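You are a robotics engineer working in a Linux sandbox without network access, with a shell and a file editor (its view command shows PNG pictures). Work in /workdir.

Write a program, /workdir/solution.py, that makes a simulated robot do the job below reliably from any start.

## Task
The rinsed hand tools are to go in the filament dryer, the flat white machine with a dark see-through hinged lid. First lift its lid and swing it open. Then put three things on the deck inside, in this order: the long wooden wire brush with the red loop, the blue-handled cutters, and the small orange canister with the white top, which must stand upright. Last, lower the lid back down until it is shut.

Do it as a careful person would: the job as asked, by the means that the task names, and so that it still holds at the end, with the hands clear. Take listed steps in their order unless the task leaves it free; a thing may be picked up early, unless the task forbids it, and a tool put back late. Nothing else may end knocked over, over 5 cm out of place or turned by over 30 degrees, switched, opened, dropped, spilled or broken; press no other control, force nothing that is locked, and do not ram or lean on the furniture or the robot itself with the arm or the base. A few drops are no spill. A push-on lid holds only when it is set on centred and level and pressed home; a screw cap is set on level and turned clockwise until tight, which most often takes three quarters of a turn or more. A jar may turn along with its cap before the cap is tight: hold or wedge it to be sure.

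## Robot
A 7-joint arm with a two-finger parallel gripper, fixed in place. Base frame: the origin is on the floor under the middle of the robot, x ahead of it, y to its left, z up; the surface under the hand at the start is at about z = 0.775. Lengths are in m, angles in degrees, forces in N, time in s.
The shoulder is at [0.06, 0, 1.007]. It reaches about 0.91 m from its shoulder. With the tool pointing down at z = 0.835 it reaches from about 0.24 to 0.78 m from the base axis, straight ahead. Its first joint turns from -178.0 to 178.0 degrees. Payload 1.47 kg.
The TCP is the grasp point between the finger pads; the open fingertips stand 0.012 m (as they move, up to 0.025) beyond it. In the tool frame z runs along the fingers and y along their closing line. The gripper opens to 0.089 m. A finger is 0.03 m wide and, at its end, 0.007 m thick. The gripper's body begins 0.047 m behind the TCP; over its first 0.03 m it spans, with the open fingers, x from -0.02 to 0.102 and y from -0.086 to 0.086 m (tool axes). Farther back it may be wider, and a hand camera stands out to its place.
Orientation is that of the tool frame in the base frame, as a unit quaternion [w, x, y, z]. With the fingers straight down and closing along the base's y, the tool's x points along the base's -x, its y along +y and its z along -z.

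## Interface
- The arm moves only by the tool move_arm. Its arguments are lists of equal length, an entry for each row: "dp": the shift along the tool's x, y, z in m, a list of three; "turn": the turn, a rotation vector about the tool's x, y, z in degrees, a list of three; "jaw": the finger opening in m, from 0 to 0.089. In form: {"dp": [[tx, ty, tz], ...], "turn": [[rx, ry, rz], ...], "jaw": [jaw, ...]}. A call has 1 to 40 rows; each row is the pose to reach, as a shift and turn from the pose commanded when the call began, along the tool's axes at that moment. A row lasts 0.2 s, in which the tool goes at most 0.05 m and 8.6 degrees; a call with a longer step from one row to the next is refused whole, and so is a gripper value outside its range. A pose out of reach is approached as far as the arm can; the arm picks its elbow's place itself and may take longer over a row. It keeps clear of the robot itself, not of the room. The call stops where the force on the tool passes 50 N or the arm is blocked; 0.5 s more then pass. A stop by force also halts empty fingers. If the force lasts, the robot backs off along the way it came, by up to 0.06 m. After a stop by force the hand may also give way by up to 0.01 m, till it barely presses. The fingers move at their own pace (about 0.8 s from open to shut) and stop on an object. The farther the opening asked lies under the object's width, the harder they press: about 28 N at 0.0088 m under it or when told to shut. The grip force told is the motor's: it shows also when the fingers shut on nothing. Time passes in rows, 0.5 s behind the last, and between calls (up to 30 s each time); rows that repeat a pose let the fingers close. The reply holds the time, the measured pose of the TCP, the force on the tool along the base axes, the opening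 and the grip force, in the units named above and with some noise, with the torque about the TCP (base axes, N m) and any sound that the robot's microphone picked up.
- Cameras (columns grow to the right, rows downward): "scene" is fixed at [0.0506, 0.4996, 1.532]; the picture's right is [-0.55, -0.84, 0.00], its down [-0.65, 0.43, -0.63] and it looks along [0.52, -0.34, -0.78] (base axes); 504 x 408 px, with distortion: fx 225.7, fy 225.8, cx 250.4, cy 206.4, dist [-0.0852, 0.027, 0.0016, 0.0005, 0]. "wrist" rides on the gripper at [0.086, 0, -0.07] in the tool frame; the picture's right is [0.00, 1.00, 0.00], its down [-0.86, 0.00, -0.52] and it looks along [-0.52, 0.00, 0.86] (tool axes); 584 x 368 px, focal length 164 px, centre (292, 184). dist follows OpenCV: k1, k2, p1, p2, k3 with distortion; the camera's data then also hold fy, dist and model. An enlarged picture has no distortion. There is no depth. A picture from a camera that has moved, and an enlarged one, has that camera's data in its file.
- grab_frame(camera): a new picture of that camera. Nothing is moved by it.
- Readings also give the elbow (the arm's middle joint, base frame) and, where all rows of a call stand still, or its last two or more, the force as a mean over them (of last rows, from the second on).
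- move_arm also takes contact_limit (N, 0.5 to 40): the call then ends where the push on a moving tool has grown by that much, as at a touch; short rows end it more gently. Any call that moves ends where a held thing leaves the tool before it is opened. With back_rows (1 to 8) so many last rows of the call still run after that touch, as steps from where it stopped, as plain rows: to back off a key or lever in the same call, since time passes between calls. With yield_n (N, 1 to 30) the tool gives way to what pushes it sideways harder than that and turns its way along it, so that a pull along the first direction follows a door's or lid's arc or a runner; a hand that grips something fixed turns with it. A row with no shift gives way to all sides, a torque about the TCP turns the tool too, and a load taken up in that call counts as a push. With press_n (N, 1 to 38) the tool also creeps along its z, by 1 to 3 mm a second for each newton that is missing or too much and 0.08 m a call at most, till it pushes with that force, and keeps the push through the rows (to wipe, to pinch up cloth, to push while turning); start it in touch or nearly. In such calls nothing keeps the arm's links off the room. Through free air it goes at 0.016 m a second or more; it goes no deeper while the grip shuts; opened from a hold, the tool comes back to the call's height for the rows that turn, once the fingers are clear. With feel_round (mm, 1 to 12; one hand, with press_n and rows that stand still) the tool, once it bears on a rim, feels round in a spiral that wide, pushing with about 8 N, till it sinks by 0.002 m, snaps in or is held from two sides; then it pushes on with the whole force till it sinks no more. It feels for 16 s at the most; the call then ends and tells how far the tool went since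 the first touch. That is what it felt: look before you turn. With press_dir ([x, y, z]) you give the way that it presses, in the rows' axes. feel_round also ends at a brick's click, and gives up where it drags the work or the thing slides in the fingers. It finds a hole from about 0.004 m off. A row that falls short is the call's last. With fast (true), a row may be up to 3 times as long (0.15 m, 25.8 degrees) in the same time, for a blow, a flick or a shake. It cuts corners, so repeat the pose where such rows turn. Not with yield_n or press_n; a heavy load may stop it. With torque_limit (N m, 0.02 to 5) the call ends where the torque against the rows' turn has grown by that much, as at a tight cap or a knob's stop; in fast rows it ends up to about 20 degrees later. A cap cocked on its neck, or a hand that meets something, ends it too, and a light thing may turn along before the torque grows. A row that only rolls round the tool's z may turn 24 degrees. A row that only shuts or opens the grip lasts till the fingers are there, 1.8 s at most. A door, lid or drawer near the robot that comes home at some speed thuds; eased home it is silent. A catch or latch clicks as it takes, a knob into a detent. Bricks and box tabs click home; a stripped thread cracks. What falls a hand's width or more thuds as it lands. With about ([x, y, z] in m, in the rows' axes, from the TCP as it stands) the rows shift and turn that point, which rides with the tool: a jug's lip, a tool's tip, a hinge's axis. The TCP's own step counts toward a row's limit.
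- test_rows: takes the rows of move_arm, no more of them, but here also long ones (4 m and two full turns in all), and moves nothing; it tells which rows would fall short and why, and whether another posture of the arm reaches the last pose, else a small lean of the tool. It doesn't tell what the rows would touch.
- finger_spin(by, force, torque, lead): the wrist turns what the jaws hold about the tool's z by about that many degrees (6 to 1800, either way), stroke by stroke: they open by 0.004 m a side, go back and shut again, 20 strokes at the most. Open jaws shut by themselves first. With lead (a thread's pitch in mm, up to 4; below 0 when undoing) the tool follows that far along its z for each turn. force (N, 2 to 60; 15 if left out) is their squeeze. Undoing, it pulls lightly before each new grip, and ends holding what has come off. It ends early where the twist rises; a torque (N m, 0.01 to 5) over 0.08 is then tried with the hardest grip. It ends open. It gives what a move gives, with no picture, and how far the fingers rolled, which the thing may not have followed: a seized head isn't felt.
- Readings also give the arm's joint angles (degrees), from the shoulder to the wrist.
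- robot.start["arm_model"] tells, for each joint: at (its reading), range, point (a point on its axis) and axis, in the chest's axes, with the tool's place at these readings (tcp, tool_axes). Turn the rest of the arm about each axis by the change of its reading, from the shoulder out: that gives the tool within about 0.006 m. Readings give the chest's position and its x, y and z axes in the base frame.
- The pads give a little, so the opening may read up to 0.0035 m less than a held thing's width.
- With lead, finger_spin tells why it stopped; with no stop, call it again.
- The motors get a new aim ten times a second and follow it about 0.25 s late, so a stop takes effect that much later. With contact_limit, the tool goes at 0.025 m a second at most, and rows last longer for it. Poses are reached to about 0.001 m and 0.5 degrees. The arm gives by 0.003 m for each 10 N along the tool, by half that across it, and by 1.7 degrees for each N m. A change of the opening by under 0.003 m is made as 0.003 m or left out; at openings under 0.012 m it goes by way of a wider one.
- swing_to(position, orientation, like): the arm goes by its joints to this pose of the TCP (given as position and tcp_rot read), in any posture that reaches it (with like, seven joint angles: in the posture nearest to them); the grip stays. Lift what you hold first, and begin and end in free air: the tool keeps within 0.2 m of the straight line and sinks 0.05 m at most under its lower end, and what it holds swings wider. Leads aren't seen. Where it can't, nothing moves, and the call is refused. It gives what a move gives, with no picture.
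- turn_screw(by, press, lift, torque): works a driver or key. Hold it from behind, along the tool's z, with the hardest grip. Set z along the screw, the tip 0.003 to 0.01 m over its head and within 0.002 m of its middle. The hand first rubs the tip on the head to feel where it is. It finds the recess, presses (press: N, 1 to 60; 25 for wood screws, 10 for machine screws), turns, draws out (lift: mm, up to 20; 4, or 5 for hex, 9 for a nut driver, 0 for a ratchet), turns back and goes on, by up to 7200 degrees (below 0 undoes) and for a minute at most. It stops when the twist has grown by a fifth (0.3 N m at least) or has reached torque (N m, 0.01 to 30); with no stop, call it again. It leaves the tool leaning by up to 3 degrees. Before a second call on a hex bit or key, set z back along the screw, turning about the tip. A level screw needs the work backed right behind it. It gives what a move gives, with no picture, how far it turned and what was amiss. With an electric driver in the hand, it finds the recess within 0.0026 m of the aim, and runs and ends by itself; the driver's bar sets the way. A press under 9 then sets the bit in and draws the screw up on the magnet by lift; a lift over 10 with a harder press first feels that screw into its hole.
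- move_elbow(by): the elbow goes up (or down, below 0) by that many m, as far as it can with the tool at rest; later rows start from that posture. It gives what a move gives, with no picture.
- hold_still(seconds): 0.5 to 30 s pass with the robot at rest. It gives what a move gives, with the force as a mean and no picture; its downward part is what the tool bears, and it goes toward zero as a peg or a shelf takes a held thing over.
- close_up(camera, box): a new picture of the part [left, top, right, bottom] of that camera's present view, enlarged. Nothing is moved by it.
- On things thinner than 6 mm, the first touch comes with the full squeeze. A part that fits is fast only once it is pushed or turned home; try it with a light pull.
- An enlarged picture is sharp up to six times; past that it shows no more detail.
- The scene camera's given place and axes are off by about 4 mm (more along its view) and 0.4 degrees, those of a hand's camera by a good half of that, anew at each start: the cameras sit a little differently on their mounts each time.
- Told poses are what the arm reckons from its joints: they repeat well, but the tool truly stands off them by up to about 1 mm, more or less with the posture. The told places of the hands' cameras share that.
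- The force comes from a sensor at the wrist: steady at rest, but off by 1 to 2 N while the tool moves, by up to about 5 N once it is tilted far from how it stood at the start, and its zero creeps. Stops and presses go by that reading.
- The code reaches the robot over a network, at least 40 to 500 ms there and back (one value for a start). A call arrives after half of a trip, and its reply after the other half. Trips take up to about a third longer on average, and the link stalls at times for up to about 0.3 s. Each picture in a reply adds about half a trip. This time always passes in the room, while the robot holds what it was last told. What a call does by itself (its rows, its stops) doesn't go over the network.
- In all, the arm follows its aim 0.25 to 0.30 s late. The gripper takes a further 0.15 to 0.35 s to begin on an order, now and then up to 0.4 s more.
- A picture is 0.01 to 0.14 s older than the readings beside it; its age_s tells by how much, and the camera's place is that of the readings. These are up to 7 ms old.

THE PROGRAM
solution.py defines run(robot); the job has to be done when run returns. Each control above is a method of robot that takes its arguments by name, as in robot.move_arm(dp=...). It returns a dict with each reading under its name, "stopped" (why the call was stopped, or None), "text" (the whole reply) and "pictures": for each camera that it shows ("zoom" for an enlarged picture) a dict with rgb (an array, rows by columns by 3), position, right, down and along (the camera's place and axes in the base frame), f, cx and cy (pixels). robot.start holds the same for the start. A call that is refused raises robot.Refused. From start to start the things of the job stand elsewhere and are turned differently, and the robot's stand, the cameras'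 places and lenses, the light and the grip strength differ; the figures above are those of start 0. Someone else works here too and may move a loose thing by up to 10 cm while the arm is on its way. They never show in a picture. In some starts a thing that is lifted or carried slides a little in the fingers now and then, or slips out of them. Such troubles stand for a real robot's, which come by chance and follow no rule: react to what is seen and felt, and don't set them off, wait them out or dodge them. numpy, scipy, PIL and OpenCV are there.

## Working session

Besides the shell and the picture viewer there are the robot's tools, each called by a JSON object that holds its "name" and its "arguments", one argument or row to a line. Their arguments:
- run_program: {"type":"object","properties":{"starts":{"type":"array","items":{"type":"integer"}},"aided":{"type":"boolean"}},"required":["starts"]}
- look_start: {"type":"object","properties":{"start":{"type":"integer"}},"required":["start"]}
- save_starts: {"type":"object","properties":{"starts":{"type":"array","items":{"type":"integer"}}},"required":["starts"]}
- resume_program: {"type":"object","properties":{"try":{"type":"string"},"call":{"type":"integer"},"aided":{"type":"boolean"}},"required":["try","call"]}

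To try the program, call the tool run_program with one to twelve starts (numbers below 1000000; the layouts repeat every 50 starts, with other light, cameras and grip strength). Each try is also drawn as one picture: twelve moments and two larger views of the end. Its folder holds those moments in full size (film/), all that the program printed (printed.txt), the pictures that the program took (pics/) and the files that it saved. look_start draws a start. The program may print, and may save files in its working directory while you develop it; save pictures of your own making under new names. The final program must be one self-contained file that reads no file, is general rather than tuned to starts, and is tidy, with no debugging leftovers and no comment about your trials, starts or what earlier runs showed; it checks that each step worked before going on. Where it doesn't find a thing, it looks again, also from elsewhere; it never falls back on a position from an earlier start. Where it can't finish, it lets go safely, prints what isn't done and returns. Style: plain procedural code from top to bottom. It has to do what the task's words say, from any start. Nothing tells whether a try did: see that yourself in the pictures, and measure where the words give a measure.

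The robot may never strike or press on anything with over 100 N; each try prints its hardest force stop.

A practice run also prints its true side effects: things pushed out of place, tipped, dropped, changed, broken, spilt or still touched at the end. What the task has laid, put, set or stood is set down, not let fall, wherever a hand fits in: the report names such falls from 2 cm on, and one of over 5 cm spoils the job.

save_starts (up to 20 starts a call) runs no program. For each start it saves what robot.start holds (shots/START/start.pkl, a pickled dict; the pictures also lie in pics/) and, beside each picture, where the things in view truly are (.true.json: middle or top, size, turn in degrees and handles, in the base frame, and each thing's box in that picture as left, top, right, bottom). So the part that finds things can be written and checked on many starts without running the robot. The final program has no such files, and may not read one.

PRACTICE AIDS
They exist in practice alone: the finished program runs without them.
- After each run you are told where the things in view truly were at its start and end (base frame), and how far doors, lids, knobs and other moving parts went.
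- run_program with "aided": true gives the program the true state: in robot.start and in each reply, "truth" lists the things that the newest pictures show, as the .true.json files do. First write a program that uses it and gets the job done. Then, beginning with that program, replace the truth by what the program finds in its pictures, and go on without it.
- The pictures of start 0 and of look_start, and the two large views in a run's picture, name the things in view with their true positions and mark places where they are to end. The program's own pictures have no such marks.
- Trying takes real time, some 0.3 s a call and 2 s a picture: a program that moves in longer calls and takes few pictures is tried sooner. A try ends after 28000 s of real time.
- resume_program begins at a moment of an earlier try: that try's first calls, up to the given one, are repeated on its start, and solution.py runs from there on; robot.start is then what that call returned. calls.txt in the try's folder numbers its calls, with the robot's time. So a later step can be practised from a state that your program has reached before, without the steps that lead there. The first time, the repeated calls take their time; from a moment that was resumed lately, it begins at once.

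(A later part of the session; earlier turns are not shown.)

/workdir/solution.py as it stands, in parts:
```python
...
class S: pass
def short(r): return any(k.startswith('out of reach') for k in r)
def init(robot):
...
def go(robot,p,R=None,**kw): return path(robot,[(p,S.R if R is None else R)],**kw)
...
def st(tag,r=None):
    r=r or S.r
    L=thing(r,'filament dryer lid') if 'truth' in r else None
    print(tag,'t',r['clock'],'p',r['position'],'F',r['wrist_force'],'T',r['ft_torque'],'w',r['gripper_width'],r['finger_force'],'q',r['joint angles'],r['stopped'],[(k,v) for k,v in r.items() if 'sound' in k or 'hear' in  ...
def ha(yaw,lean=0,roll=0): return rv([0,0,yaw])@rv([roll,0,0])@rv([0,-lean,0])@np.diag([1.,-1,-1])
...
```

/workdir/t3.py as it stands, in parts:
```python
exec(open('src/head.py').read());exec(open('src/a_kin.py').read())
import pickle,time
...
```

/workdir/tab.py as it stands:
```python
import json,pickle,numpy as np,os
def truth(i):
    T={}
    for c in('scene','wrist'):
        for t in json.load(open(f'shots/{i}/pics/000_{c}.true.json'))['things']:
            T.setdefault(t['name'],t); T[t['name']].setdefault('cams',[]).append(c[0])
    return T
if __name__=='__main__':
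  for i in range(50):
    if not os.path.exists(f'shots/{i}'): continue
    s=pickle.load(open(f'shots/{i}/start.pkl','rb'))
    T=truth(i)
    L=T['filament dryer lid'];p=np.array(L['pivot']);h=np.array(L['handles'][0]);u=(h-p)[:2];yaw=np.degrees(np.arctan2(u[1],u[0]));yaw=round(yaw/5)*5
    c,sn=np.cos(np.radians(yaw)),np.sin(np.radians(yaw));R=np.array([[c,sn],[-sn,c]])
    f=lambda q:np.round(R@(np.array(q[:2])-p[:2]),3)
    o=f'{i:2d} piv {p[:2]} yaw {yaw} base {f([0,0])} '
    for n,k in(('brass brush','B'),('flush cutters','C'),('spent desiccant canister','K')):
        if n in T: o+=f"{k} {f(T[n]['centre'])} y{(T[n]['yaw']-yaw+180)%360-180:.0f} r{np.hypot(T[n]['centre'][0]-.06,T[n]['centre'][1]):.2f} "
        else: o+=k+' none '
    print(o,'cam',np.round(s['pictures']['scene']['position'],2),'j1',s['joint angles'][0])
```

View /workdir/v/m1.png

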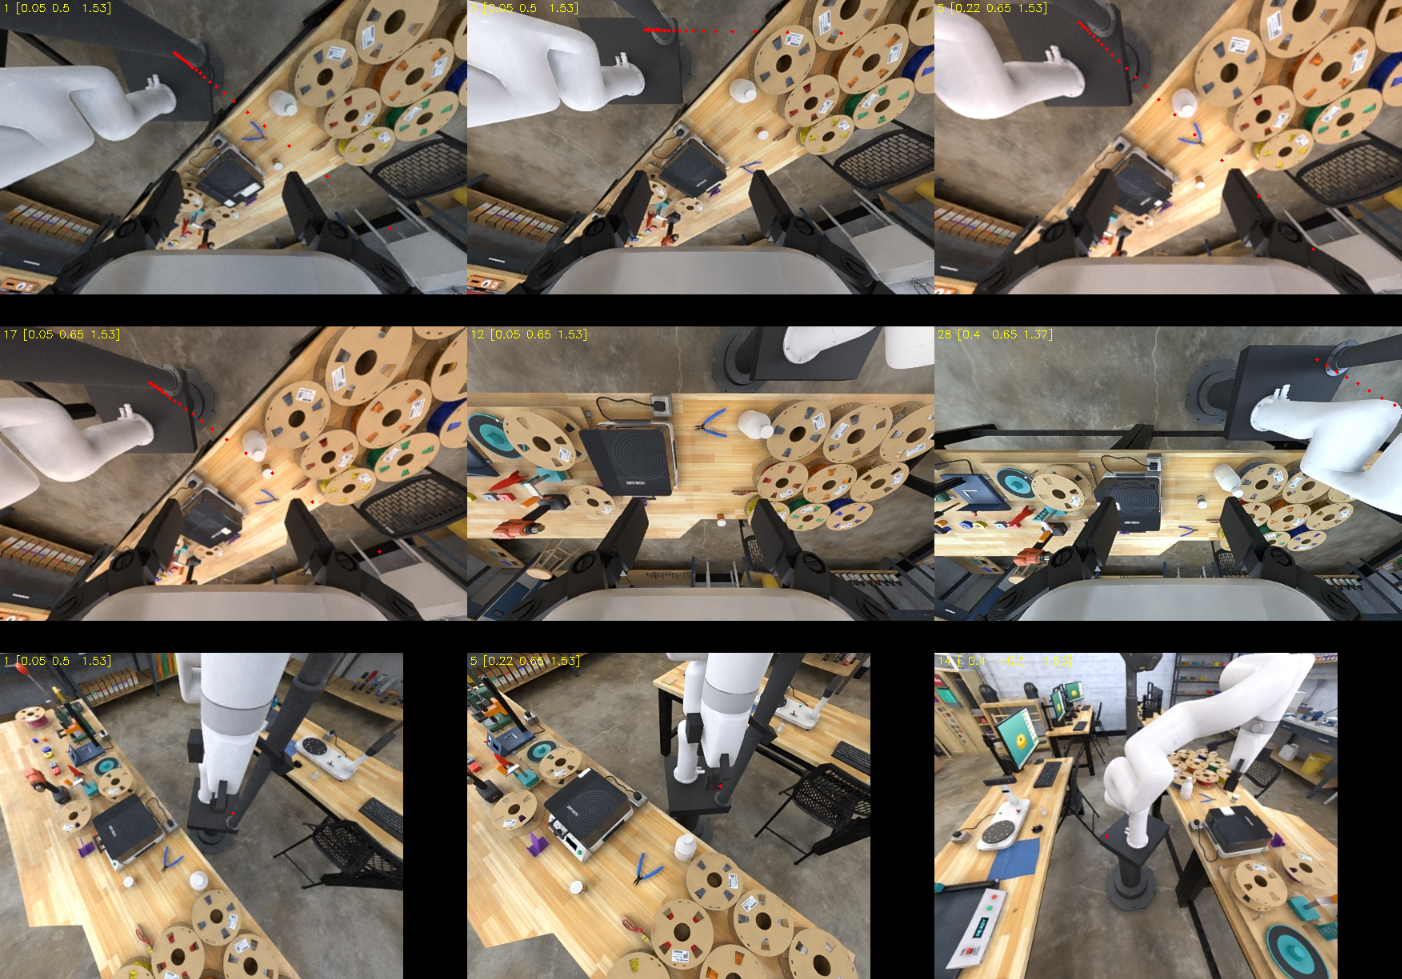

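```bash
cd /workdir; python3 - <<'E'
s=open('src/a_kin.py').read()
s=s.replace("return 0.025 - 0.013 * (jaw / JAW_OPEN) ** 2","return 0.0255 - 2.7 * (jaw - 0.019) ** 2")
open('src/a_kin.py','w').write(s)
E
cat > src/head.py <<'E'
"""Open the filament dryer, lay the brush, the cutters and the canister on its deck, shut it.

Lengths are in m and angles in degrees. A pose is a point p and a matrix R whose columns are axes.
"""
from itertools import product
from types import SimpleNamespace

import cv2
import numpy as np
from scipy.spatial.transform import Rotation

X, Y, UP = np.eye(3)
BENCH = 0.775                       # height of the bench top
JAW_OPEN = 0.089
STRETCHED = 27.0                    # elbow angle at which the arm is as good as straight
SWIVELS = (-90, -60, -30, 0, 30)    # third-joint angles that are tried for each pose
CAMERA = np.array([0.086, 0, -0.07])    # wrist camera in the tool frame
POLE = (-0.1, 0.165)                # the scene camera's pole on the robot's stand

# The dryer's own frame lies on the hinge: x towards the handle, y along the hinge, z up.
HINGE_HEIGHT = 0.052
HANDLE = np.array([0.285, 0, 0.06])
DECK = np.array([0.131, 0, 0.003])  # middle of the deck's top
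INSIDE = 0.117                      # half the room inside the lid's walls
LID_OPEN = 88.0


class Unfinished(Exception):
    """A step that could not be done."""


E
cat > src/b_move.py <<'E'


# ---------------------------------------------------------------- the things and the room

def chain(points, radius, spacing):
    """Balls along a polyline."""
    points = np.array(points, float)
    along = np.r_[0, np.cumsum(np.linalg.norm(np.diff(points, axis=0), axis=1))]
    steps = np.linspace(0, along[-1], int(along[-1] / spacing) + 2)
    return np.column_stack([np.interp(steps, along, points[:, k]) for k in range(3)] + [0 * steps + radius])


def cutters_handle(side):
    return [(x, side * y, 0) for x, y in ((0.021, 0.012), (0, 0.024), (-0.02, 0.034), (-0.04, 0.041), (-0.055, 0.046))]


def shapes():
    """Each thing in its own frame, with x along its length: balls that cover it, the ways it can
    rest (axes, height of the origin) and its grips (point, direction of the gripped part, cost)."""
    brush = SimpleNamespace(
        name="brush", jaw=0.04, widths=(0.008, 0.032), max_roll=30,
        balls=np.vstack([chain([(-0.097, 0, 0), (0.099, 0, 0)], 0.008, 0.014),
                         chain([(0.05, -0.017, 0), (0.095, -0.017, 0)], 0.008, 0.014)]),
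        rests=[(np.eye(3), 0.008)],
        grips=[((0.004, 0, 0), 0, 0.0), ((-0.046, 0, 0), 0, 0.2)])
    cutters = SimpleNamespace(
        name="cutters", jaw=0.026, widths=(0.005, 0.02), max_roll=0,
        balls=np.vstack([chain(cutters_handle(1), 0.005, 0.01), chain(cutters_handle(-1), 0.005, 0.01),
                         chain([(0.03, 0, 0), (0.055, 0, 0)], 0.007, 0.01)]),
        rests=[(np.eye(3), 0.005)],
        grips=[((-0.012, side * 0.030, 0), -side * 25.5, 0.0) for side in (1, -1)])
    canister = SimpleNamespace(
        name="canister", jaw=0.08, widths=(0.036, 0.05), max_roll=0,
        balls=np.array([(0.012 * np.cos(a), 0.012 * np.sin(a), z, 0.012) for a in np.arange(6) * np.pi / 3
                        for z in (-0.014, 0.014)]),
        rests=[(np.eye(3), 0.026)],
        grips=[((0, 0, 0.003), yaw, 0.0) for yaw in range(0, 180, 20)])
    return brush, cutters, canister


def placed(balls, p, R):
    return np.column_stack([p + balls[:, :3] @ R.T, balls[:, 3]])


def ball_solids(balls):
    return [cylinder(x, y, z - r, r, 2 * r) for x, y, z, r in balls]


def lid_axes(dryer, angle):
    return dryer.R @ turn(Y, -np.asarray(angle, float))


def dryer_solids(dryer, angle):
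    lid = lid_axes(dryer, angle)
    return [box(dryer.p + dryer.R @ (0.13, 0, -0.025), dryer.R, (0.128, 0.125, 0.027)),
            box(dryer.p + dryer.R @ (0.286, 0, -0.02), dryer.R, (0.024, 0.125, 0.032)),
            box(dryer.p + lid @ (0.13, 0, 0.04), lid, (0.125, 0.124, 0.041))]


def handle_solid(dryer, angle):
    lid = lid_axes(dryer, angle)
    return box(dryer.p + lid @ (0.272, 0, 0.06), lid, (0.019, 0.049, 0.006))


def thing_solids(job, but=None):
    return [solid for thing in job.seen.values() if thing.shape is not but
            for solid in ball_solids(placed(thing.shape.balls, thing.p, thing.R))]


def room(job, lid=None):
    """Everything to keep off, apart from the bench top and the three things."""
    solids = job.stand + job.spools + job.bottles
    if job.dryer is None:
        return solids
    if lid is None:
        return solids + dryer_solids(job.dryer, job.lid) + [handle_solid(job.dryer, job.lid)]
    return solids + dryer_solids(job.dryer, lid)


# ---------------------------------------------------------------- moving

def measured(job):
    w, x, y, z = job.reply["tcp_rot"]
    return np.array(job.reply["position"]), Rotation.from_quat([x, y, z, w]).as_matrix()


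def note(job, reply, aim=None):
    """Take in a reply and keep track of the commanded pose. Tells whether the move ran to its end."""
    job.reply, job.q = reply, np.array(reply["joint angles"])
    whole = not reply["stopped"] and not any(key.startswith("out of reach") for key in reply)
    job.p, job.R = aim if whole and aim else measured(job)
    return whole


def glide(job, poses, step=0.03, **options):
    """Move the tool through the poses on straight lines."""
    rows, (p0, R0) = [], (job.p, job.R)
    for p, R in poses:
        twist = rotation_vector(R0.T @ R)
        count = int(max(np.linalg.norm(p - p0) / step, np.degrees(np.linalg.norm(twist)) / 6)) + 1
        rows += [(p0 + (p - p0) * t, R0 @ Rotation.from_rotvec(twist * t).as_matrix())
                 for t in np.arange(1, count + 1) / count]
        p0, R0 = p, R
    for first in range(0, len(rows), 40):
        part = rows[first:first + 40]
        reply = job.robot.move_arm(dp=[(job.R.T @ (p - job.p)).tolist() for p, _ in part],
                                   turn=[np.degrees(rotation_vector(job.R.T @ R)).tolist() for _, R in part],
                                   jaw=[job.jaw] * len(part), **options)
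        if not note(job, reply, part[-1]):
            return False
    return True


def set_jaw(job, opening):
    """Open or shut the fingers and give the width at which they stand."""
    job.jaw = float(opening)
    glide(job, [(job.p, job.R)])
    return job.reply["gripper_width"]


def bench_solid():
    return box((0, 0, BENCH - 1), np.eye(3), (5, 5, 1))


def route_gaps(job, q, solids):
    """Gaps of the links and of the hand with its load, for each row of joint angles."""
    p, R, _, _ = forward(job.arm, q)
    balls = np.vstack([hand_balls(job.jaw), finger_balls(job.jaw)[::2], job.load])
    return np.column_stack([gap(solids, *arm_balls(job.arm, q)), tool_gap(solids, p, R, balls)])


def route(job, goal):
    """Joint waypoints to the goal posture that keep the arm, the hand and its load clear."""
    solids = room(job) + [bench_solid()]
    solids += [bounding_box(thing) for thing in job.seen.values()]
    ends = np.array([job.q, goal])
    wanted = np.minimum((0.035, 0.025), route_gaps(job, ends, solids).min(0) - 0.002)
    t = np.linspace(0, 1, 9)[1:, None]
    middle = np.array([job.q + (goal - job.q) / 3, goal - (goal - job.q) / 3])
    spread, random = np.full((2, 7), 14.0), np.random.default_rng(0)
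    best, tries = None, middle[None]
    for generation in range(9):
        corners = np.concatenate([np.tile(ends[0], (len(tries), 1, 1)), tries, np.tile(ends[1], (len(tries), 1, 1))], 1)
        q = corners[:, :-1, None] + np.diff(corners, axis=1)[:, :, None] * t
        lack = np.maximum(wanted - route_gaps(job, q.reshape(-1, 7), solids), 0).reshape(len(tries), -1)
        length = np.linalg.norm(np.diff(corners, axis=1) * (1, 1, 0.7, 1, 0.5, 0.7, 0.2), axis=2).sum(1)
        order = np.argsort(length + 2000 * lack.sum(1) + 20000 * lack.max(1))
        best, worst_lack = tries[order[0]], lack[order[0]].max()
        if worst_lack < 0.001 and (generation == 0 or generation >= 4):
            break
        if generation:
            middle, spread = tries[order[:12]].mean(0), tries[order[:12]].std(0) + 2
        tries = np.vstack([best[None], middle + spread * random.standard_normal((120, 2, 7))])
        tries = np.clip(tries, job.arm.low + 8, job.arm.high - 8)
        tries[..., 3] = np.maximum(tries[..., 3], STRETCHED + 6)
    if worst_lack > 0.012:
        return None
    return [goal] if generation == 0 else [*best, goal]


def bounding_box(thing):
    balls = thing.shape.balls
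    low, high = (balls[:, :3] - balls[:, 3:]).min(0), (balls[:, :3] + balls[:, 3:]).max(0)
    return box(thing.p + thing.R @ (low + high) / 2, thing.R, (high - low) / 2)


def travel(job, goal):
    """Swing through free air to a posture, in legs short enough to follow the checked route."""
    corners = route(job, goal)
    if corners is None:
        return False
    for corner in corners:
        start = job.q
        legs = int(np.abs(corner - start)[:6].max() / 30) + 1
        for t in np.arange(1, legs + 1) / legs:
            q = start + (corner - start) * t
            p, R, _, _ = forward(job.arm, q)
            x, y, z, w = Rotation.from_matrix(R[0]).as_quat().tolist()
            try:
                reply = job.robot.swing_to(position=p[0].tolist(), orientation=[w, x, y, z], like=q.tolist())
            except job.robot.Refused as e:
                debug('refused', e)
                return False
            if not note(job, reply, (p[0], R[0])):
                return False
            debug_swing(job, q)
    return True


# ---------------------------------------------------------------- choosing among ways to move

def shortfall(value, least, plenty):
    """Cost that grows from 0 at plenty to 1 at least, and is endless below that."""
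    return np.where(value < least, np.inf, (np.maximum(plenty - value, 0) / (plenty - least)) ** 2)


def rate(job, stages, swivel):
    """Cost of each way through the stages, and the posture in which it begins. A stage holds the
    poses of all ways, and the solids that the links and the hand must miss there."""
    cost, ways = np.full(len(swivel), np.inf), np.arange(len(swivel))
    first, reached = postures(job.arm, stages[0].p, stages[0].R, swivel)
    q, worst = first, np.zeros((len(swivel), 3))
    for stage in stages:
        p, R = stage.p[ways], stage.R[ways]
        if stage is not stages[0]:
            q, reached = inverse(job.arm, p, R, q, 6)
        solids = stage.solids + [bench_solid()]
        worst = np.maximum(worst, np.column_stack([
            shortfall(np.where(reached, joint_room(job.arm, q), 0), 4, 25),
            2 * shortfall(gap(solids, *arm_balls(job.arm, q)), 0.012, 0.055),
            2 * shortfall(tool_gap(solids, p, R, hand_balls(stage.jaw)), 0.003, 0.025)]))
        fit = np.isfinite(worst).all(1)
        ways, q, worst = ways[fit], q[fit], worst[fit]
        if not len(ways):
            return cost, first
    cost[ways] = worst.sum(1) + 0.003 * np.abs(swivel[ways])
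    return cost, first


def stage(p, R, solids, jaw=JAW_OPEN):
    return SimpleNamespace(p=p + np.zeros((len(R), 3)), R=R, solids=solids, jaw=jaw)


def grid(*choices):
    """All combinations of the choices, as one array for each."""
    return np.array(list(product(*choices)), float).T


def effort(job, q):
    return 0.001 * np.abs(q - job.q)[:, :6].sum(1) + 0.0005 * np.abs(q - job.q)[:, 6]


def travel_to_best(job, cost, first):
    """Go to where the cheapest way that has a route begins, and give that way's index."""
    for way in np.argsort(cost)[:4]:
        if np.isfinite(cost[way]) and travel(job, first[way]):
            return way
    return None


def go_and_view(job, target, distance):
    """Bring the wrist camera to look down on a point from that far, as squarely as it can."""
    yaw, slant, dip, swivel = grid(range(0, 360, 30), (-30, -15, 0, 15), (5, 20), SWIVELS)
    R = hand_axes(yaw, dip - slant + 10)
    eye = target + distance * (turn(UP, yaw) @ turn(Y, slant) @ UP)
    cost, first = rate(job, [stage(eye - R @ CAMERA, R, room(job) + thing_solids(job))], swivel)
    return travel_to_best(job, cost + effort(job, first) + 0.02 * np.abs(slant) + 0.01 * dip, first) is not None
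E
cat > src/d_job.py <<'E'


# ---------------------------------------------------------------- the lid

def handle_poses(job, angle, side, lean, pitch, follow):
    """Tool poses that hold the handle bar at a lid angle. The bar rolls between the pads, so the
    tool need follow only a part of the lid's turn."""
    R = job.dryer.R @ turn(Y, -(pitch + follow * angle)) @ hand_axes(90 * side, lean)
    return job.dryer.p + lid_axes(job.dryer, angle) @ HANDLE - 0.008 * R[..., 2], R


def reach_handle(job, goal):
    """Bring the open fingers over the handle in a way that lets the lid be swung to the goal."""
    *ways, swivel = grid((-1, 1), range(-30, 31, 10), (-8, 0, 8), (0, 0.15, 0.3), SWIVELS)
    angles = np.linspace(job.lid, goal, 7)
    stages = [stage(*handle_poses(job, angle, *ways), room(job, angle), 0.03) for angle in angles]
    above = [stage(end.p - 0.06 * end.R[..., 2], end.R, end.solids) for end in (stages[0], stages[-1])]
    cost, first = rate(job, above[:1] + stages + above[1:], swivel)
    cost += effort(job, first) + 0.015 * np.abs(ways[1]) + 0.02 * np.abs(ways[2]) + 0.5 * np.abs(ways[3] - 0.15)
    way = travel_to_best(job, cost, first)
    debug('handle way', None if way is None else ([w[way] for w in ways], swivel[way], cost[way]))
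    return None if way is None else [choice[way] for choice in ways]


def force(job):
    return np.array(job.reply["wrist_force"])


def swing_lid(job, goal):
    """Take the handle and swing the lid to the goal angle. Tells whether the lid followed."""
    way = reach_handle(job, goal)
    if way is None:
        return False
    look_at_handle(job)
    p, R = handle_poses(job, job.lid, *way)
    set_jaw(job, 0.028 if job.lid < 45 else 0.06)
    glide(job, [(p - 0.05 * R[:, 2], R)])
    rest, give = force(job), np.zeros(3)
    holding = glide(job, [(p, R)], contact_limit=6) and 0.006 < set_jaw(job, 0) < 0.018
    debug_state(job, 'handle gripped')
    while holding and job.lid != goal:
        onward = lid_axes(job.dryer, job.lid) @ np.cross(HANDLE, Y) / np.linalg.norm(HANDLE)
        strain = force(job) - rest
        give += 0.00015 * (strain - onward * (strain @ onward))
        left = goal - job.lid
        last = abs(left) <= 6
        angles = np.linspace(job.lid, goal if last else job.lid + np.sign(left) * min(14, abs(left) - 5), 5)[1:]
        poses = [(p + give, R) for p, R in (handle_poses(job, angle, *way) for angle in angles)]
        whole = glide(job, poses, contact_limit=8) if last else glide(job, poses)
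        job.lid = angles[-1] if whole else held_angle(job, give)
        holding = whole and job.reply["gripper_width"] > 0.006
        debug_state(job, f'lid {job.lid:.1f} give {give}')
    set_jaw(job, 0.03)
    glide(job, [(job.p - 0.06 * job.R[:, 2], job.R)], step=0.015)
    set_jaw(job, JAW_OPEN)
    debug_state(job, 'handle left')
    return holding


def held_angle(job, give):
    p, R = measured(job)
    x, _, z = job.dryer.R.T @ (p + 0.008 * R[:, 2] - give - job.dryer.p)
    return np.degrees(np.arctan2(z, x) - np.arctan2(HANDLE[2], HANDLE[0]))


# ---------------------------------------------------------------- picking up and setting down

def yaw_of(R):
    return np.degrees(np.arctan2(-R[0, 1], R[1, 1]))


def grip_poses(thing, grip, flip, lean, roll):
    """Tool poses for grips on a thing, high enough for the fingertips to clear what it lies on."""
    shape = thing.shape
    points = np.array([g[0] for g in shape.grips])[grip.astype(int)]
    yaw = yaw_of(thing.R) + np.array([g[1] for g in shape.grips])[grip.astype(int)] + flip
    R = hand_axes(yaw, lean, roll)
    tip = finger_tip(shape.widths[0])
    corners = np.array([(x, y * (shape.jaw / 2 + 0.006), tip) for x in (-0.014, 0.014) for y in (-1, 1)])
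    lowest = (corners @ R.transpose(0, 2, 1))[..., 2].min(1)
    point = thing.p + points @ thing.R.T
    back = np.maximum((thing.floor + 0.0012 - point[:, 2] - lowest) / -R[:, 2, 2], 0)
    return point - back[:, None] * R[..., 2], R


def draw_length(job, thing):
    """How far a thing has to be drawn back along its length to come out from under the spools."""
    balls = placed(thing.shape.balls, thing.p, thing.R)
    lengths = np.arange(0, 0.2, 0.005)
    free = gap(job.spools, balls[:, :3] - lengths[:, None, None] * thing.R[:, 0], balls[:, 3])
    return 0.0 if free[0] > 0 else lengths[np.argmax(free > 0.008)]


def lift_poses(job, thing, p, R, pitch):
    """Tool poses that take the thing up from its grip. From under a spool it is first drawn out
    with its far end low, tilting by pitch to pass over what lies behind it."""
    poses, length = [], draw_length(job, thing)
    along = thing.R[:, 0]
    end = thing.p + along * thing.shape.balls[:, 0].max()
    for drawn, tilted in ((0, 0.5), (0.5, 0.8), (1, 1)) if length else ():
        tilt = turn(np.cross(UP, along), pitch * tilted)
        poses.append((end + (tilt @ (p - end)[..., None])[..., 0] - drawn * length * along + 0.01 * UP, tilt @ R))
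    p, R = poses[-1] if poses else (p, R)
    return poses + [(p + max(0.05, BENCH + 0.085 - thing.floor) * UP, R)]


def deck_spots(job, thing):
    """Poses of the thing on the deck, with a cost for lying near the lid's walls or the others."""
    shape = thing.shape
    offsets = np.arange(-0.07, 0.071, 0.01)
    x, y, yaw = grid(offsets, offsets, range(0, 360, 15))
    axes, height = shape.rests[thing.rest]
    local = turn(UP, yaw) @ axes
    p = job.dryer.p + (DECK + np.column_stack([x, y, 0 * x + height])) @ job.dryer.R.T
    R = job.dryer.R @ local
    cost = shortfall(wall_gap(job, shape, p, R), 0.012, 0.03) + 3 * np.hypot(x, y)
    near = np.isfinite(cost)
    p, R, cost, yaw = p[near], R[near], cost[near], yaw[near]
    cost += shortfall(tool_gap(thing_solids(job, shape), p, R, shape.balls), 0.004, 0.025)
    best = [k for turned in np.unique(yaw) for k in np.argsort(np.where(yaw == turned, cost, np.inf))[:2]]
    best = [k for k in best if cost[k] < cost.min() + 0.7]
    return p[best], R[best], cost[best]


def wall_gap(job, shape, p, R):
    """Gap between a thing and the lid's walls (their corners are rounded) once the lid is shut."""
    points = p[:, None] + shape.balls[:, :3] @ R.transpose(0, 2, 1)
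    outside = np.abs((points - job.dryer.p) @ job.dryer.R - DECK)[..., :2] - (INSIDE - 0.025)
    beyond = np.linalg.norm(np.maximum(outside, 0), axis=-1) + np.minimum(outside.max(-1), 0) - 0.025
    return (-beyond - shape.balls[:, 3]).min(1)


def rate_places(job, thing, hold_p, hold_R):
    """For each hold (the tool's pose in the thing's frame) the cheapest way to set the thing on the
    deck: its cost, the posture over the spot, the tool's pose at the spot and the thing's."""
    spot_p, spot_R, spot_cost = deck_spots(job, thing)
    if not len(spot_cost):
        raise Unfinished(f"no room on the deck for the {thing.shape.name}")
    hold, spot, swivel = grid(range(len(hold_p)), range(len(spot_p)), (-40, 0, 40))
    hold, spot = hold.astype(int), spot.astype(int)
    p, R = spot_p[spot] + (spot_R[spot] @ hold_p[hold, :, None])[..., 0], spot_R[spot] @ hold_R[hold]
    others = [bounding_box(other) for other in job.seen.values() if other.shape is not thing.shape]
    stages = [stage(p + height * UP, R, room(job) + others, thing.shape.jaw) for height in (0.07, 0)]
    cost, first = rate(job, stages, swivel)
    fit = np.isfinite(cost)
    cost[fit] += shortfall(tool_gap(thing_solids(job, thing.shape), p[fit], R[fit], finger_balls(thing.shape.jaw)), 0, 0.012)
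    cost = (cost + spot_cost[spot]).reshape(len(hold_p), -1)
    best = cost.argmin(1) + np.arange(len(hold_p)) * cost.shape[1]
    return [SimpleNamespace(cost=cost.flat[k], q=first[k], p=p[k], R=R[k], spot=(spot_p[spot[k]], spot_R[spot[k]]))
            for k in best]


def hold_of(thing, grip, flip, lean, roll):
    """The tool's pose in the thing's frame once the pads have squared the thing up."""
    p, R = grip_poses(thing, grip, flip, lean, roll)
    _, square = grip_poses(thing, grip, flip, lean, 0 * roll)
    point = np.array([g[0] for g in thing.shape.grips])[grip.astype(int)]
    back = np.linalg.norm(thing.p + point @ thing.R.T - p, axis=1, keepdims=True)
    hold_R = thing.R.T @ square
    return point - back * hold_R[..., 2], hold_R


def rate_picks(job, thing):
    """Ways to pick the thing up (grip, flip, lean, roll, pitch), their costs and first postures."""
    shape = thing.shape
    rolls = range(-shape.max_roll, shape.max_roll + 1, 10)
    pitches = (0, 12, 24) if draw_length(job, thing) else (0,)
    *ways, swivel = grid(range(len(shape.grips)), (0, 180), range(-40, 61, 10), rolls, pitches, SWIVELS)
    grip, flip, lean, roll, pitch = ways
    p, R = grip_poses(thing, grip, flip, lean, roll)
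    others = thing_solids(job, shape)
    solids = room(job) + [bounding_box(other) for other in job.seen.values() if other.shape is not shape]
    lifts = lift_poses(job, thing, p, R, pitch)
    stages = [stage(p + 0.075 * UP, R, solids), stage(p, R, solids, shape.jaw)]
    cost, first = rate(job, stages + [stage(*pose, solids, shape.widths[1]) for pose in lifts], swivel)
    cost += effort(job, first) + np.array([g[2] for g in shape.grips])[grip.astype(int)]
    cost += 0.0003 * lean ** 2 + 0.005 * np.maximum(-lean, 0) + 0.002 * roll ** 2 + 0.005 * pitch
    fit = np.flatnonzero(np.isfinite(cost))
    fingers = tool_gap(others + room(job)[:-4], p[fit], R[fit], finger_balls(shape.jaw))
    cost[fit] += shortfall(fingers, 0, 0.012)
    load = np.zeros(len(fit))
    for lift_p, lift_R in lifts[:-1]:
        moved = lift_R[fit] @ R[fit].transpose(0, 2, 1)
        thing_p = lift_p[fit] + (moved @ (thing.p - p[fit])[..., None])[..., 0]
        least = np.minimum(tool_gap(others, thing_p, moved @ thing.R, shape.balls),
                           tool_gap(others, lift_p[fit], lift_R[fit], finger_balls(shape.widths[1])))
        load = np.maximum(load, shortfall(least, 0.002, 0.02))
    cost[fit] += load
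    fit = np.flatnonzero(np.isfinite(cost))
    if len(fit):
        kinds, kind = np.unique(np.column_stack([grip, flip, lean])[fit], axis=0, return_inverse=True)
        places = rate_places(job, thing, *hold_of(thing, *kinds.T, np.zeros(len(kinds))))
        cost[fit] += np.array([place.cost for place in places])[kind.ravel()]
    return np.array(ways), cost, first


def holds(job, shape):
    return shape.widths[0] < job.reply["gripper_width"] < shape.widths[1]


def pick_up(job, thing):
    """Grip the thing and lift it. Gives the hold, or None when it has to be looked for again."""
    shape = thing.shape
    ways, cost, first = rate_picks(job, thing)
    way = travel_to_best(job, cost, first)
    if way is None:
        debug('no way to pick', cost.min())
        return None
    debug('pick', shape.name, ways[:, way], first[way], cost[way])
    *grip, pitch = ways[:, way, None]
    now = sight(job, shape, thing.p)
    if now is None or not same_place(now, thing):
        return None
    (p,), (R,) = grip_poses(now, *grip)
    set_jaw(job, shape.jaw)
    glide(job, [(p + 0.055 * UP, R)])
    if not glide(job, [(p, R)], contact_limit=4) and job.p[2] > p[2] + 0.003:
        debug_state(job, 'touched early')
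        back_off(job)
        return None
    set_jaw(job, 0)
    debug_state(job, 'gripped')
    if not holds(job, shape):
        back_off(job)
        return None
    lifts = [(q[0], S[0]) for q, S in lift_poses(job, now, p[None], R[None], pitch)]
    del job.seen[shape.name]
    if not (glide(job, lifts[:-1], step=0.01, contact_limit=12) and glide(job, lifts[-1:], step=0.015) and holds(job, shape)):
        debug_state(job, 'lost in lifting')
        back_off(job)
        return None
    debug_state(job, 'lifted')
    return hold_of(now, *grip)


def same_place(thing, other):
    turned = 0 if thing.shape.name == "canister" else abs(wrap(yaw_of(thing.R) - yaw_of(other.R)))
    return thing.rest == other.rest and np.linalg.norm(thing.p - other.p) < 0.015 and turned < 8


def back_off(job):
    set_jaw(job, max(job.jaw, min(JAW_OPEN, job.reply["gripper_width"] + 0.018)))
    job.load = np.zeros((0, 4))
    glide(job, [(job.p + 0.07 * UP, job.R)], step=0.015)
    set_jaw(job, JAW_OPEN)


def set_down(job, thing, hold_p, hold_R):
    """Carry the held thing to the deck, lower it till it bears and let go."""
    shape = thing.shape
    job.load = placed(shape.balls, -hold_R[0].T @ hold_p[0], hold_R[0].T)
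    place, = rate_places(job, thing, hold_p, hold_R)
    debug('place', place.cost, place.q, job.dryer.R.T @ (place.spot[0] - job.dryer.p) - DECK, yaw_of(job.dryer.R.T @ place.spot[1]))
    arrived = np.isfinite(place.cost) and travel(job, place.q) and holds(job, shape)
    debug_state(job, f'carried {arrived}')
    if arrived:
        debug_shot(job, 'held')
        glide(job, [(place.p + 0.035 * UP, place.R)], step=0.015)
        glide(job, [(place.p - 0.012 * UP, place.R)], contact_limit=4)
        debug_state(job, f'lowered {job.p - place.p}')
    back_off(job)
    return place.spot[0]


def stow(job, shape):
    """See to it that the thing lies on the deck, clear of the lid."""
    for _ in range(6):
        thing = job.seen.get(shape.name) or search(job, shape)
        hold = pick_up(job, thing)
        if hold:
            spot = set_down(job, thing, *hold)
            thing = sight(job, shape, spot)
            debug_placed(job, shape, spot)
            if thing and thing.floor > BENCH + 0.02:
                return
    raise Unfinished(f"the {shape.name} is not on the deck")


def run(robot):
    x, y, z = robot.start["pictures"]["scene"]["position"]
    job = SimpleNamespace(robot=robot, arm=load_arm(robot.start), jaw=JAW_OPEN, load=np.zeros((0, 4)),
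                          stand=[cylinder(*POLE, 0, 0.03, 2), cylinder(x, y, z - 0.04, 0.05, 0.4)],
                          dryer=None, lid=0.0, spools=[], bottles=[], seen={}, shapes=shapes())
    note(job, robot.start)
    try:
        survey(job)
        swing_lid(job, LID_OPEN)
        look_at_deck(job)
        for shape in job.shapes:
            stow(job, shape)
        look_at_deck(job)
        swing_lid(job, 0.0)
        go_and_view(job, job.dryer.p + job.dryer.R @ (0.2, 0, 0.08), 0.28)
        debug_shot(job, 'end')
    finally:
        debug_save()
E
cat > src/dbg.py <<'E'


import pickle, time
np.set_printoptions(precision=4, suppress=True, linewidth=200)
SHOTS = []
TRUE = {}
def debug(*a): print(*a)
def debug_truth(reply):
    for t in reply.get('truth', []): TRUE[t['name']] = t
def debug_state(job, tag):
    r = job.reply; debug_truth(r); L = TRUE.get('filament dryer lid', {})
    extra = [v for k, v in r.items() if k.startswith('out of') or 'sound' in k or 'hear' in k]
    print(f"{r['clock']:6.1f} #{job.robot._n} {tag} | p {r['position']} F {r['wrist_force']} w {r['gripper_width']} q {np.round(r['joint angles']).astype(int).tolist()} lid {L.get('now')} {L.get('pivot')}", (r['stopped'] or '')[:70], *extra)
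def debug_swing(job, q):
    if np.abs(job.q - q).max() > 6: print('   SWING DEVIATES', job.q - q)
def debug_keep(job, tag, reply):
    debug_truth(reply)
    for cam, p in reply['pictures'].items():
        SHOTS.append(dict(tag=tag, cam=cam, pic={k: v for k, v in p.items() if k != 'rgb'}, png=cv2.imencode('.png', p['rgb'])[1], truth=reply.get('truth'), all=dict(TRUE), jaw=reply.get('gripper_width', job.reply['gripper_width']), q=job.q))
def debug_shot(job, tag):
    r = job.robot.grab_frame(camera='wrist'); debug_keep(job, tag, r); return r
def debug_placed(job, shape, spot):
    t = job.seen.get(shape.name)
    print('   placed', shape.name, t and (job.dryer.R.T @ (t.p - spot), 'wall', wall_gap(job, shape, t.p[None], t.R[None])))
def debug_save(): pickle.dump(SHOTS, open('shots.pkl', 'wb'))
NAMES = dict(brush='brass brush', cutters='flush cutters', canister='spent desiccant canister')
def true_pose(name, t):
    c = np.array(t['centre'])
    if name == 'canister': return c, np.eye(3)
    R = turn(UP, t['yaw'] + 90)
    return c + R @ ((0, 0.0025, -0.005) if name == 'brush' else (0, 0.021, 0)), R
def true_dryer(L):
    a = np.array(L['axis']); p = np.array(L['pivot'])
    return SimpleNamespace(p=np.array([p[0], p[1], BENCH + HINGE_HEIGHT]), R=turn(UP, np.degrees(np.arctan2(a[0], -a[1]))))
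E
cat > src/c_truth.py <<'E'


def from_truth(job, shape, truth):
    t = [t for t in truth if t['name'] == NAMES[shape.name]]
    if not t: return None
    p, R = true_pose(shape.name, t[0]); print('   true', shape.name, t[0]['centre'], t[0]['yaw'], t[0]['tilt'], t[0]['foot_top_z'])
    floor = BENCH if p[2] < 0.82 else 0.83
    p[2] = floor + shape.rests[0][1]
    job.seen[shape.name] = SimpleNamespace(shape=shape, p=p, R=R, rest=0, floor=floor)
    return job.seen[shape.name]
def sight(job, shape, near):
    r = debug_shot(job, 'sight ' + shape.name)
    return from_truth(job, shape, r['truth'])
def search(job, shape):
    go_and_view(job, job.dryer.p + job.dryer.R @ (0.22, 0.2, -0.05), 0.38)
    return sight(job, shape, None)
def survey(job):
    debug_keep(job, 'start', job.robot.start)
    job.dryer = d = true_dryer(TRUE['filament dryer lid'])
    for u, v in ((.239, .566), (.444, .564), (.038, .554)):
        c = d.p + d.R @ (u, v, 0); job.spools.append(cylinder(c[0], c[1], BENCH, .1, .066))
    c = d.p + d.R @ (.009, .402, 0); job.bottles.append(cylinder(c[0], c[1], BENCH, .038, .161))
    print(go_and_view(job, d.p + d.R @ (0.24, 0.33, -0.05), 0.40))
    r = debug_shot(job, 'strip')
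    for shape in job.shapes: from_truth(job, shape, r['truth'])
    print(go_and_view(job, d.p + d.R @ (0.16, 0, 0.08), 0.30))
    debug_shot(job, 'dryer')
def look_at_handle(job):
    debug_shot(job, 'handle'); L = TRUE['filament dryer lid']
    job.dryer = true_dryer(L); job.lid = L['now']
def look_at_deck(job):
    print(go_and_view(job, job.dryer.p + job.dryer.R @ (DECK + (0.02, 0, 0)), 0.27))
    debug_shot(job, 'deck'); L = TRUE['filament dryer lid']
    job.dryer = true_dryer(L); job.lid = L['now']; debug_state(job, 'deck')
E
cat > mk_aided.sh <<'E'
cat src/head.py src/a_kin.py src/b_move.py src/c_truth.py src/d_job.py src/dbg.py > solution.py
E
sh mk_aided.sh; cat > fake.py <<'E'
"""kinematic stand-in for the robot, to test the planning offline"""
import pickle,sys,time,json
src=open('solution.py').read();exec(src)
from tab import truth
class Fake:
    class Refused(Exception): pass
    def __init__(s,i):
        s.start=pickle.load(open(f'shots/{i}/start.pkl','rb'));s.T=truth(i);s.start['truth']=list(s.T.values());s.arm=load_arm(s.start)
        s.q=np.array(s.start['joint angles']);p,R,_,_=forward(s.arm,s.q);s.p,s.R=p[0],R[0];s.w=.089;s._n=0;s.held=None;s.t=0
    def rep(s,**k):
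        s._n+=1;x,y,z,w=Rotation.from_matrix(s.R).as_quat()
        return dict({'stopped':None,'clock':s.t,'position':np.round(s.p,4).tolist(),'tcp_rot':[w,x,y,z],'wrist_force':[0,0,0],'gripper_width':s.w,'joint angles':s.q.tolist(),'truth':list(s.T.values()),'pictures':{}},**k)
    def grab_frame(s,camera): return s.rep()
    def swing_to(s,position,orientation,like):
        s.q=np.array(like);p,R,_,_=forward(s.arm,s.q);s.p,s.R=p[0],R[0];s.t+=2;s.carry();return s.rep()
    def carry(s):
        L=s.T['filament dryer lid']
        if s.held=='lid':
            d=true_dryer(L);x,_,z=d.R.T@(s.p+.008*s.R[:,2]-d.p);L['now']=round(float(np.degrees(np.arctan2(z,x)-np.arctan2(.06,.285))),1)
        elif s.held:
            t=s.T[s.held];t['centre']=np.round(s.p+s.R@s.rel[0],3).tolist();t['yaw']=round(yaw_of(s.R@s.rel[1]))
    def move_arm(s,dp,turn,jaw,**k):
        p0,R0=s.p,s.R
        for d,t in zip(dp,turn):
            p,R=p0+R0@d,R0@Rotation.from_rotvec(np.radians(t)).as_matrix();s.t+=.2
            q,ok=inverse(s.arm,p,R,s.q[None],8)
            if not ok[0] or joint_room(s.arm,q)[0]<0: print('   FAKE OUT OF REACH',q);return s.rep(**{'out of reach':'x'})
            s.q,s.p,s.R=q[0],p,R;s.carry()
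        if jaw[-1]==0 and not s.held:
            n=min(NAMES.values(),key=lambda n:np.linalg.norm(s.T[n]['centre']-s.p))
            if s.p[2]>.885: s.held,s.w='lid',.011
            else:
                s.held,s.w=n,.044 if 'can' in n else .012;t=s.T[n];s.rel=(s.R.T@(t['centre']-s.p),s.R.T@globals()['turn'](UP,t['yaw']))
        elif jaw[-1]>0: s.held,s.w=None,jaw[-1]
        return s.rep()
debug_save=lambda:0
if len(sys.argv)>2: debug_state=lambda j,t:0
for i in map(int,sys.argv[1].split(',')):
    print('=====',i);t=time.time();f=Fake(i)
    try: run(f)
    except Unfinished as e: print('UNFINISHED',e)
    print('calls',f._n,'cpu',round(time.time()-t,1))
E
python3 fake.py 0 | cut -c1-220
```

```text
===== 0
True
   true brush [0.304, 0.79, 0.788] 45.0 5 [0.774, 0.802]
   true cutters [0.4, 0.591, 0.78] 11.0 0 [0.775, 0.785]
   true canister [0.515, 0.689, 0.801] 133.0 0 [0.775, 0.827]
True
handle way None
True
  10.0 #8 deck | p [0.569, 0.2823, 1.0101] F [0, 0, 0] w 0.089 q [24, 30, 0, 69, 12, 90, -127] lid -0.0 [0.406, 0.208, 0.827] 
no way to pick inf
no way to pick inf
no way to pick inf
no way to pick inf
no way to pick inf
no way to pick inf
UNFINISHED the brush is not on the deck
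calls 8 cpu 6.3
```

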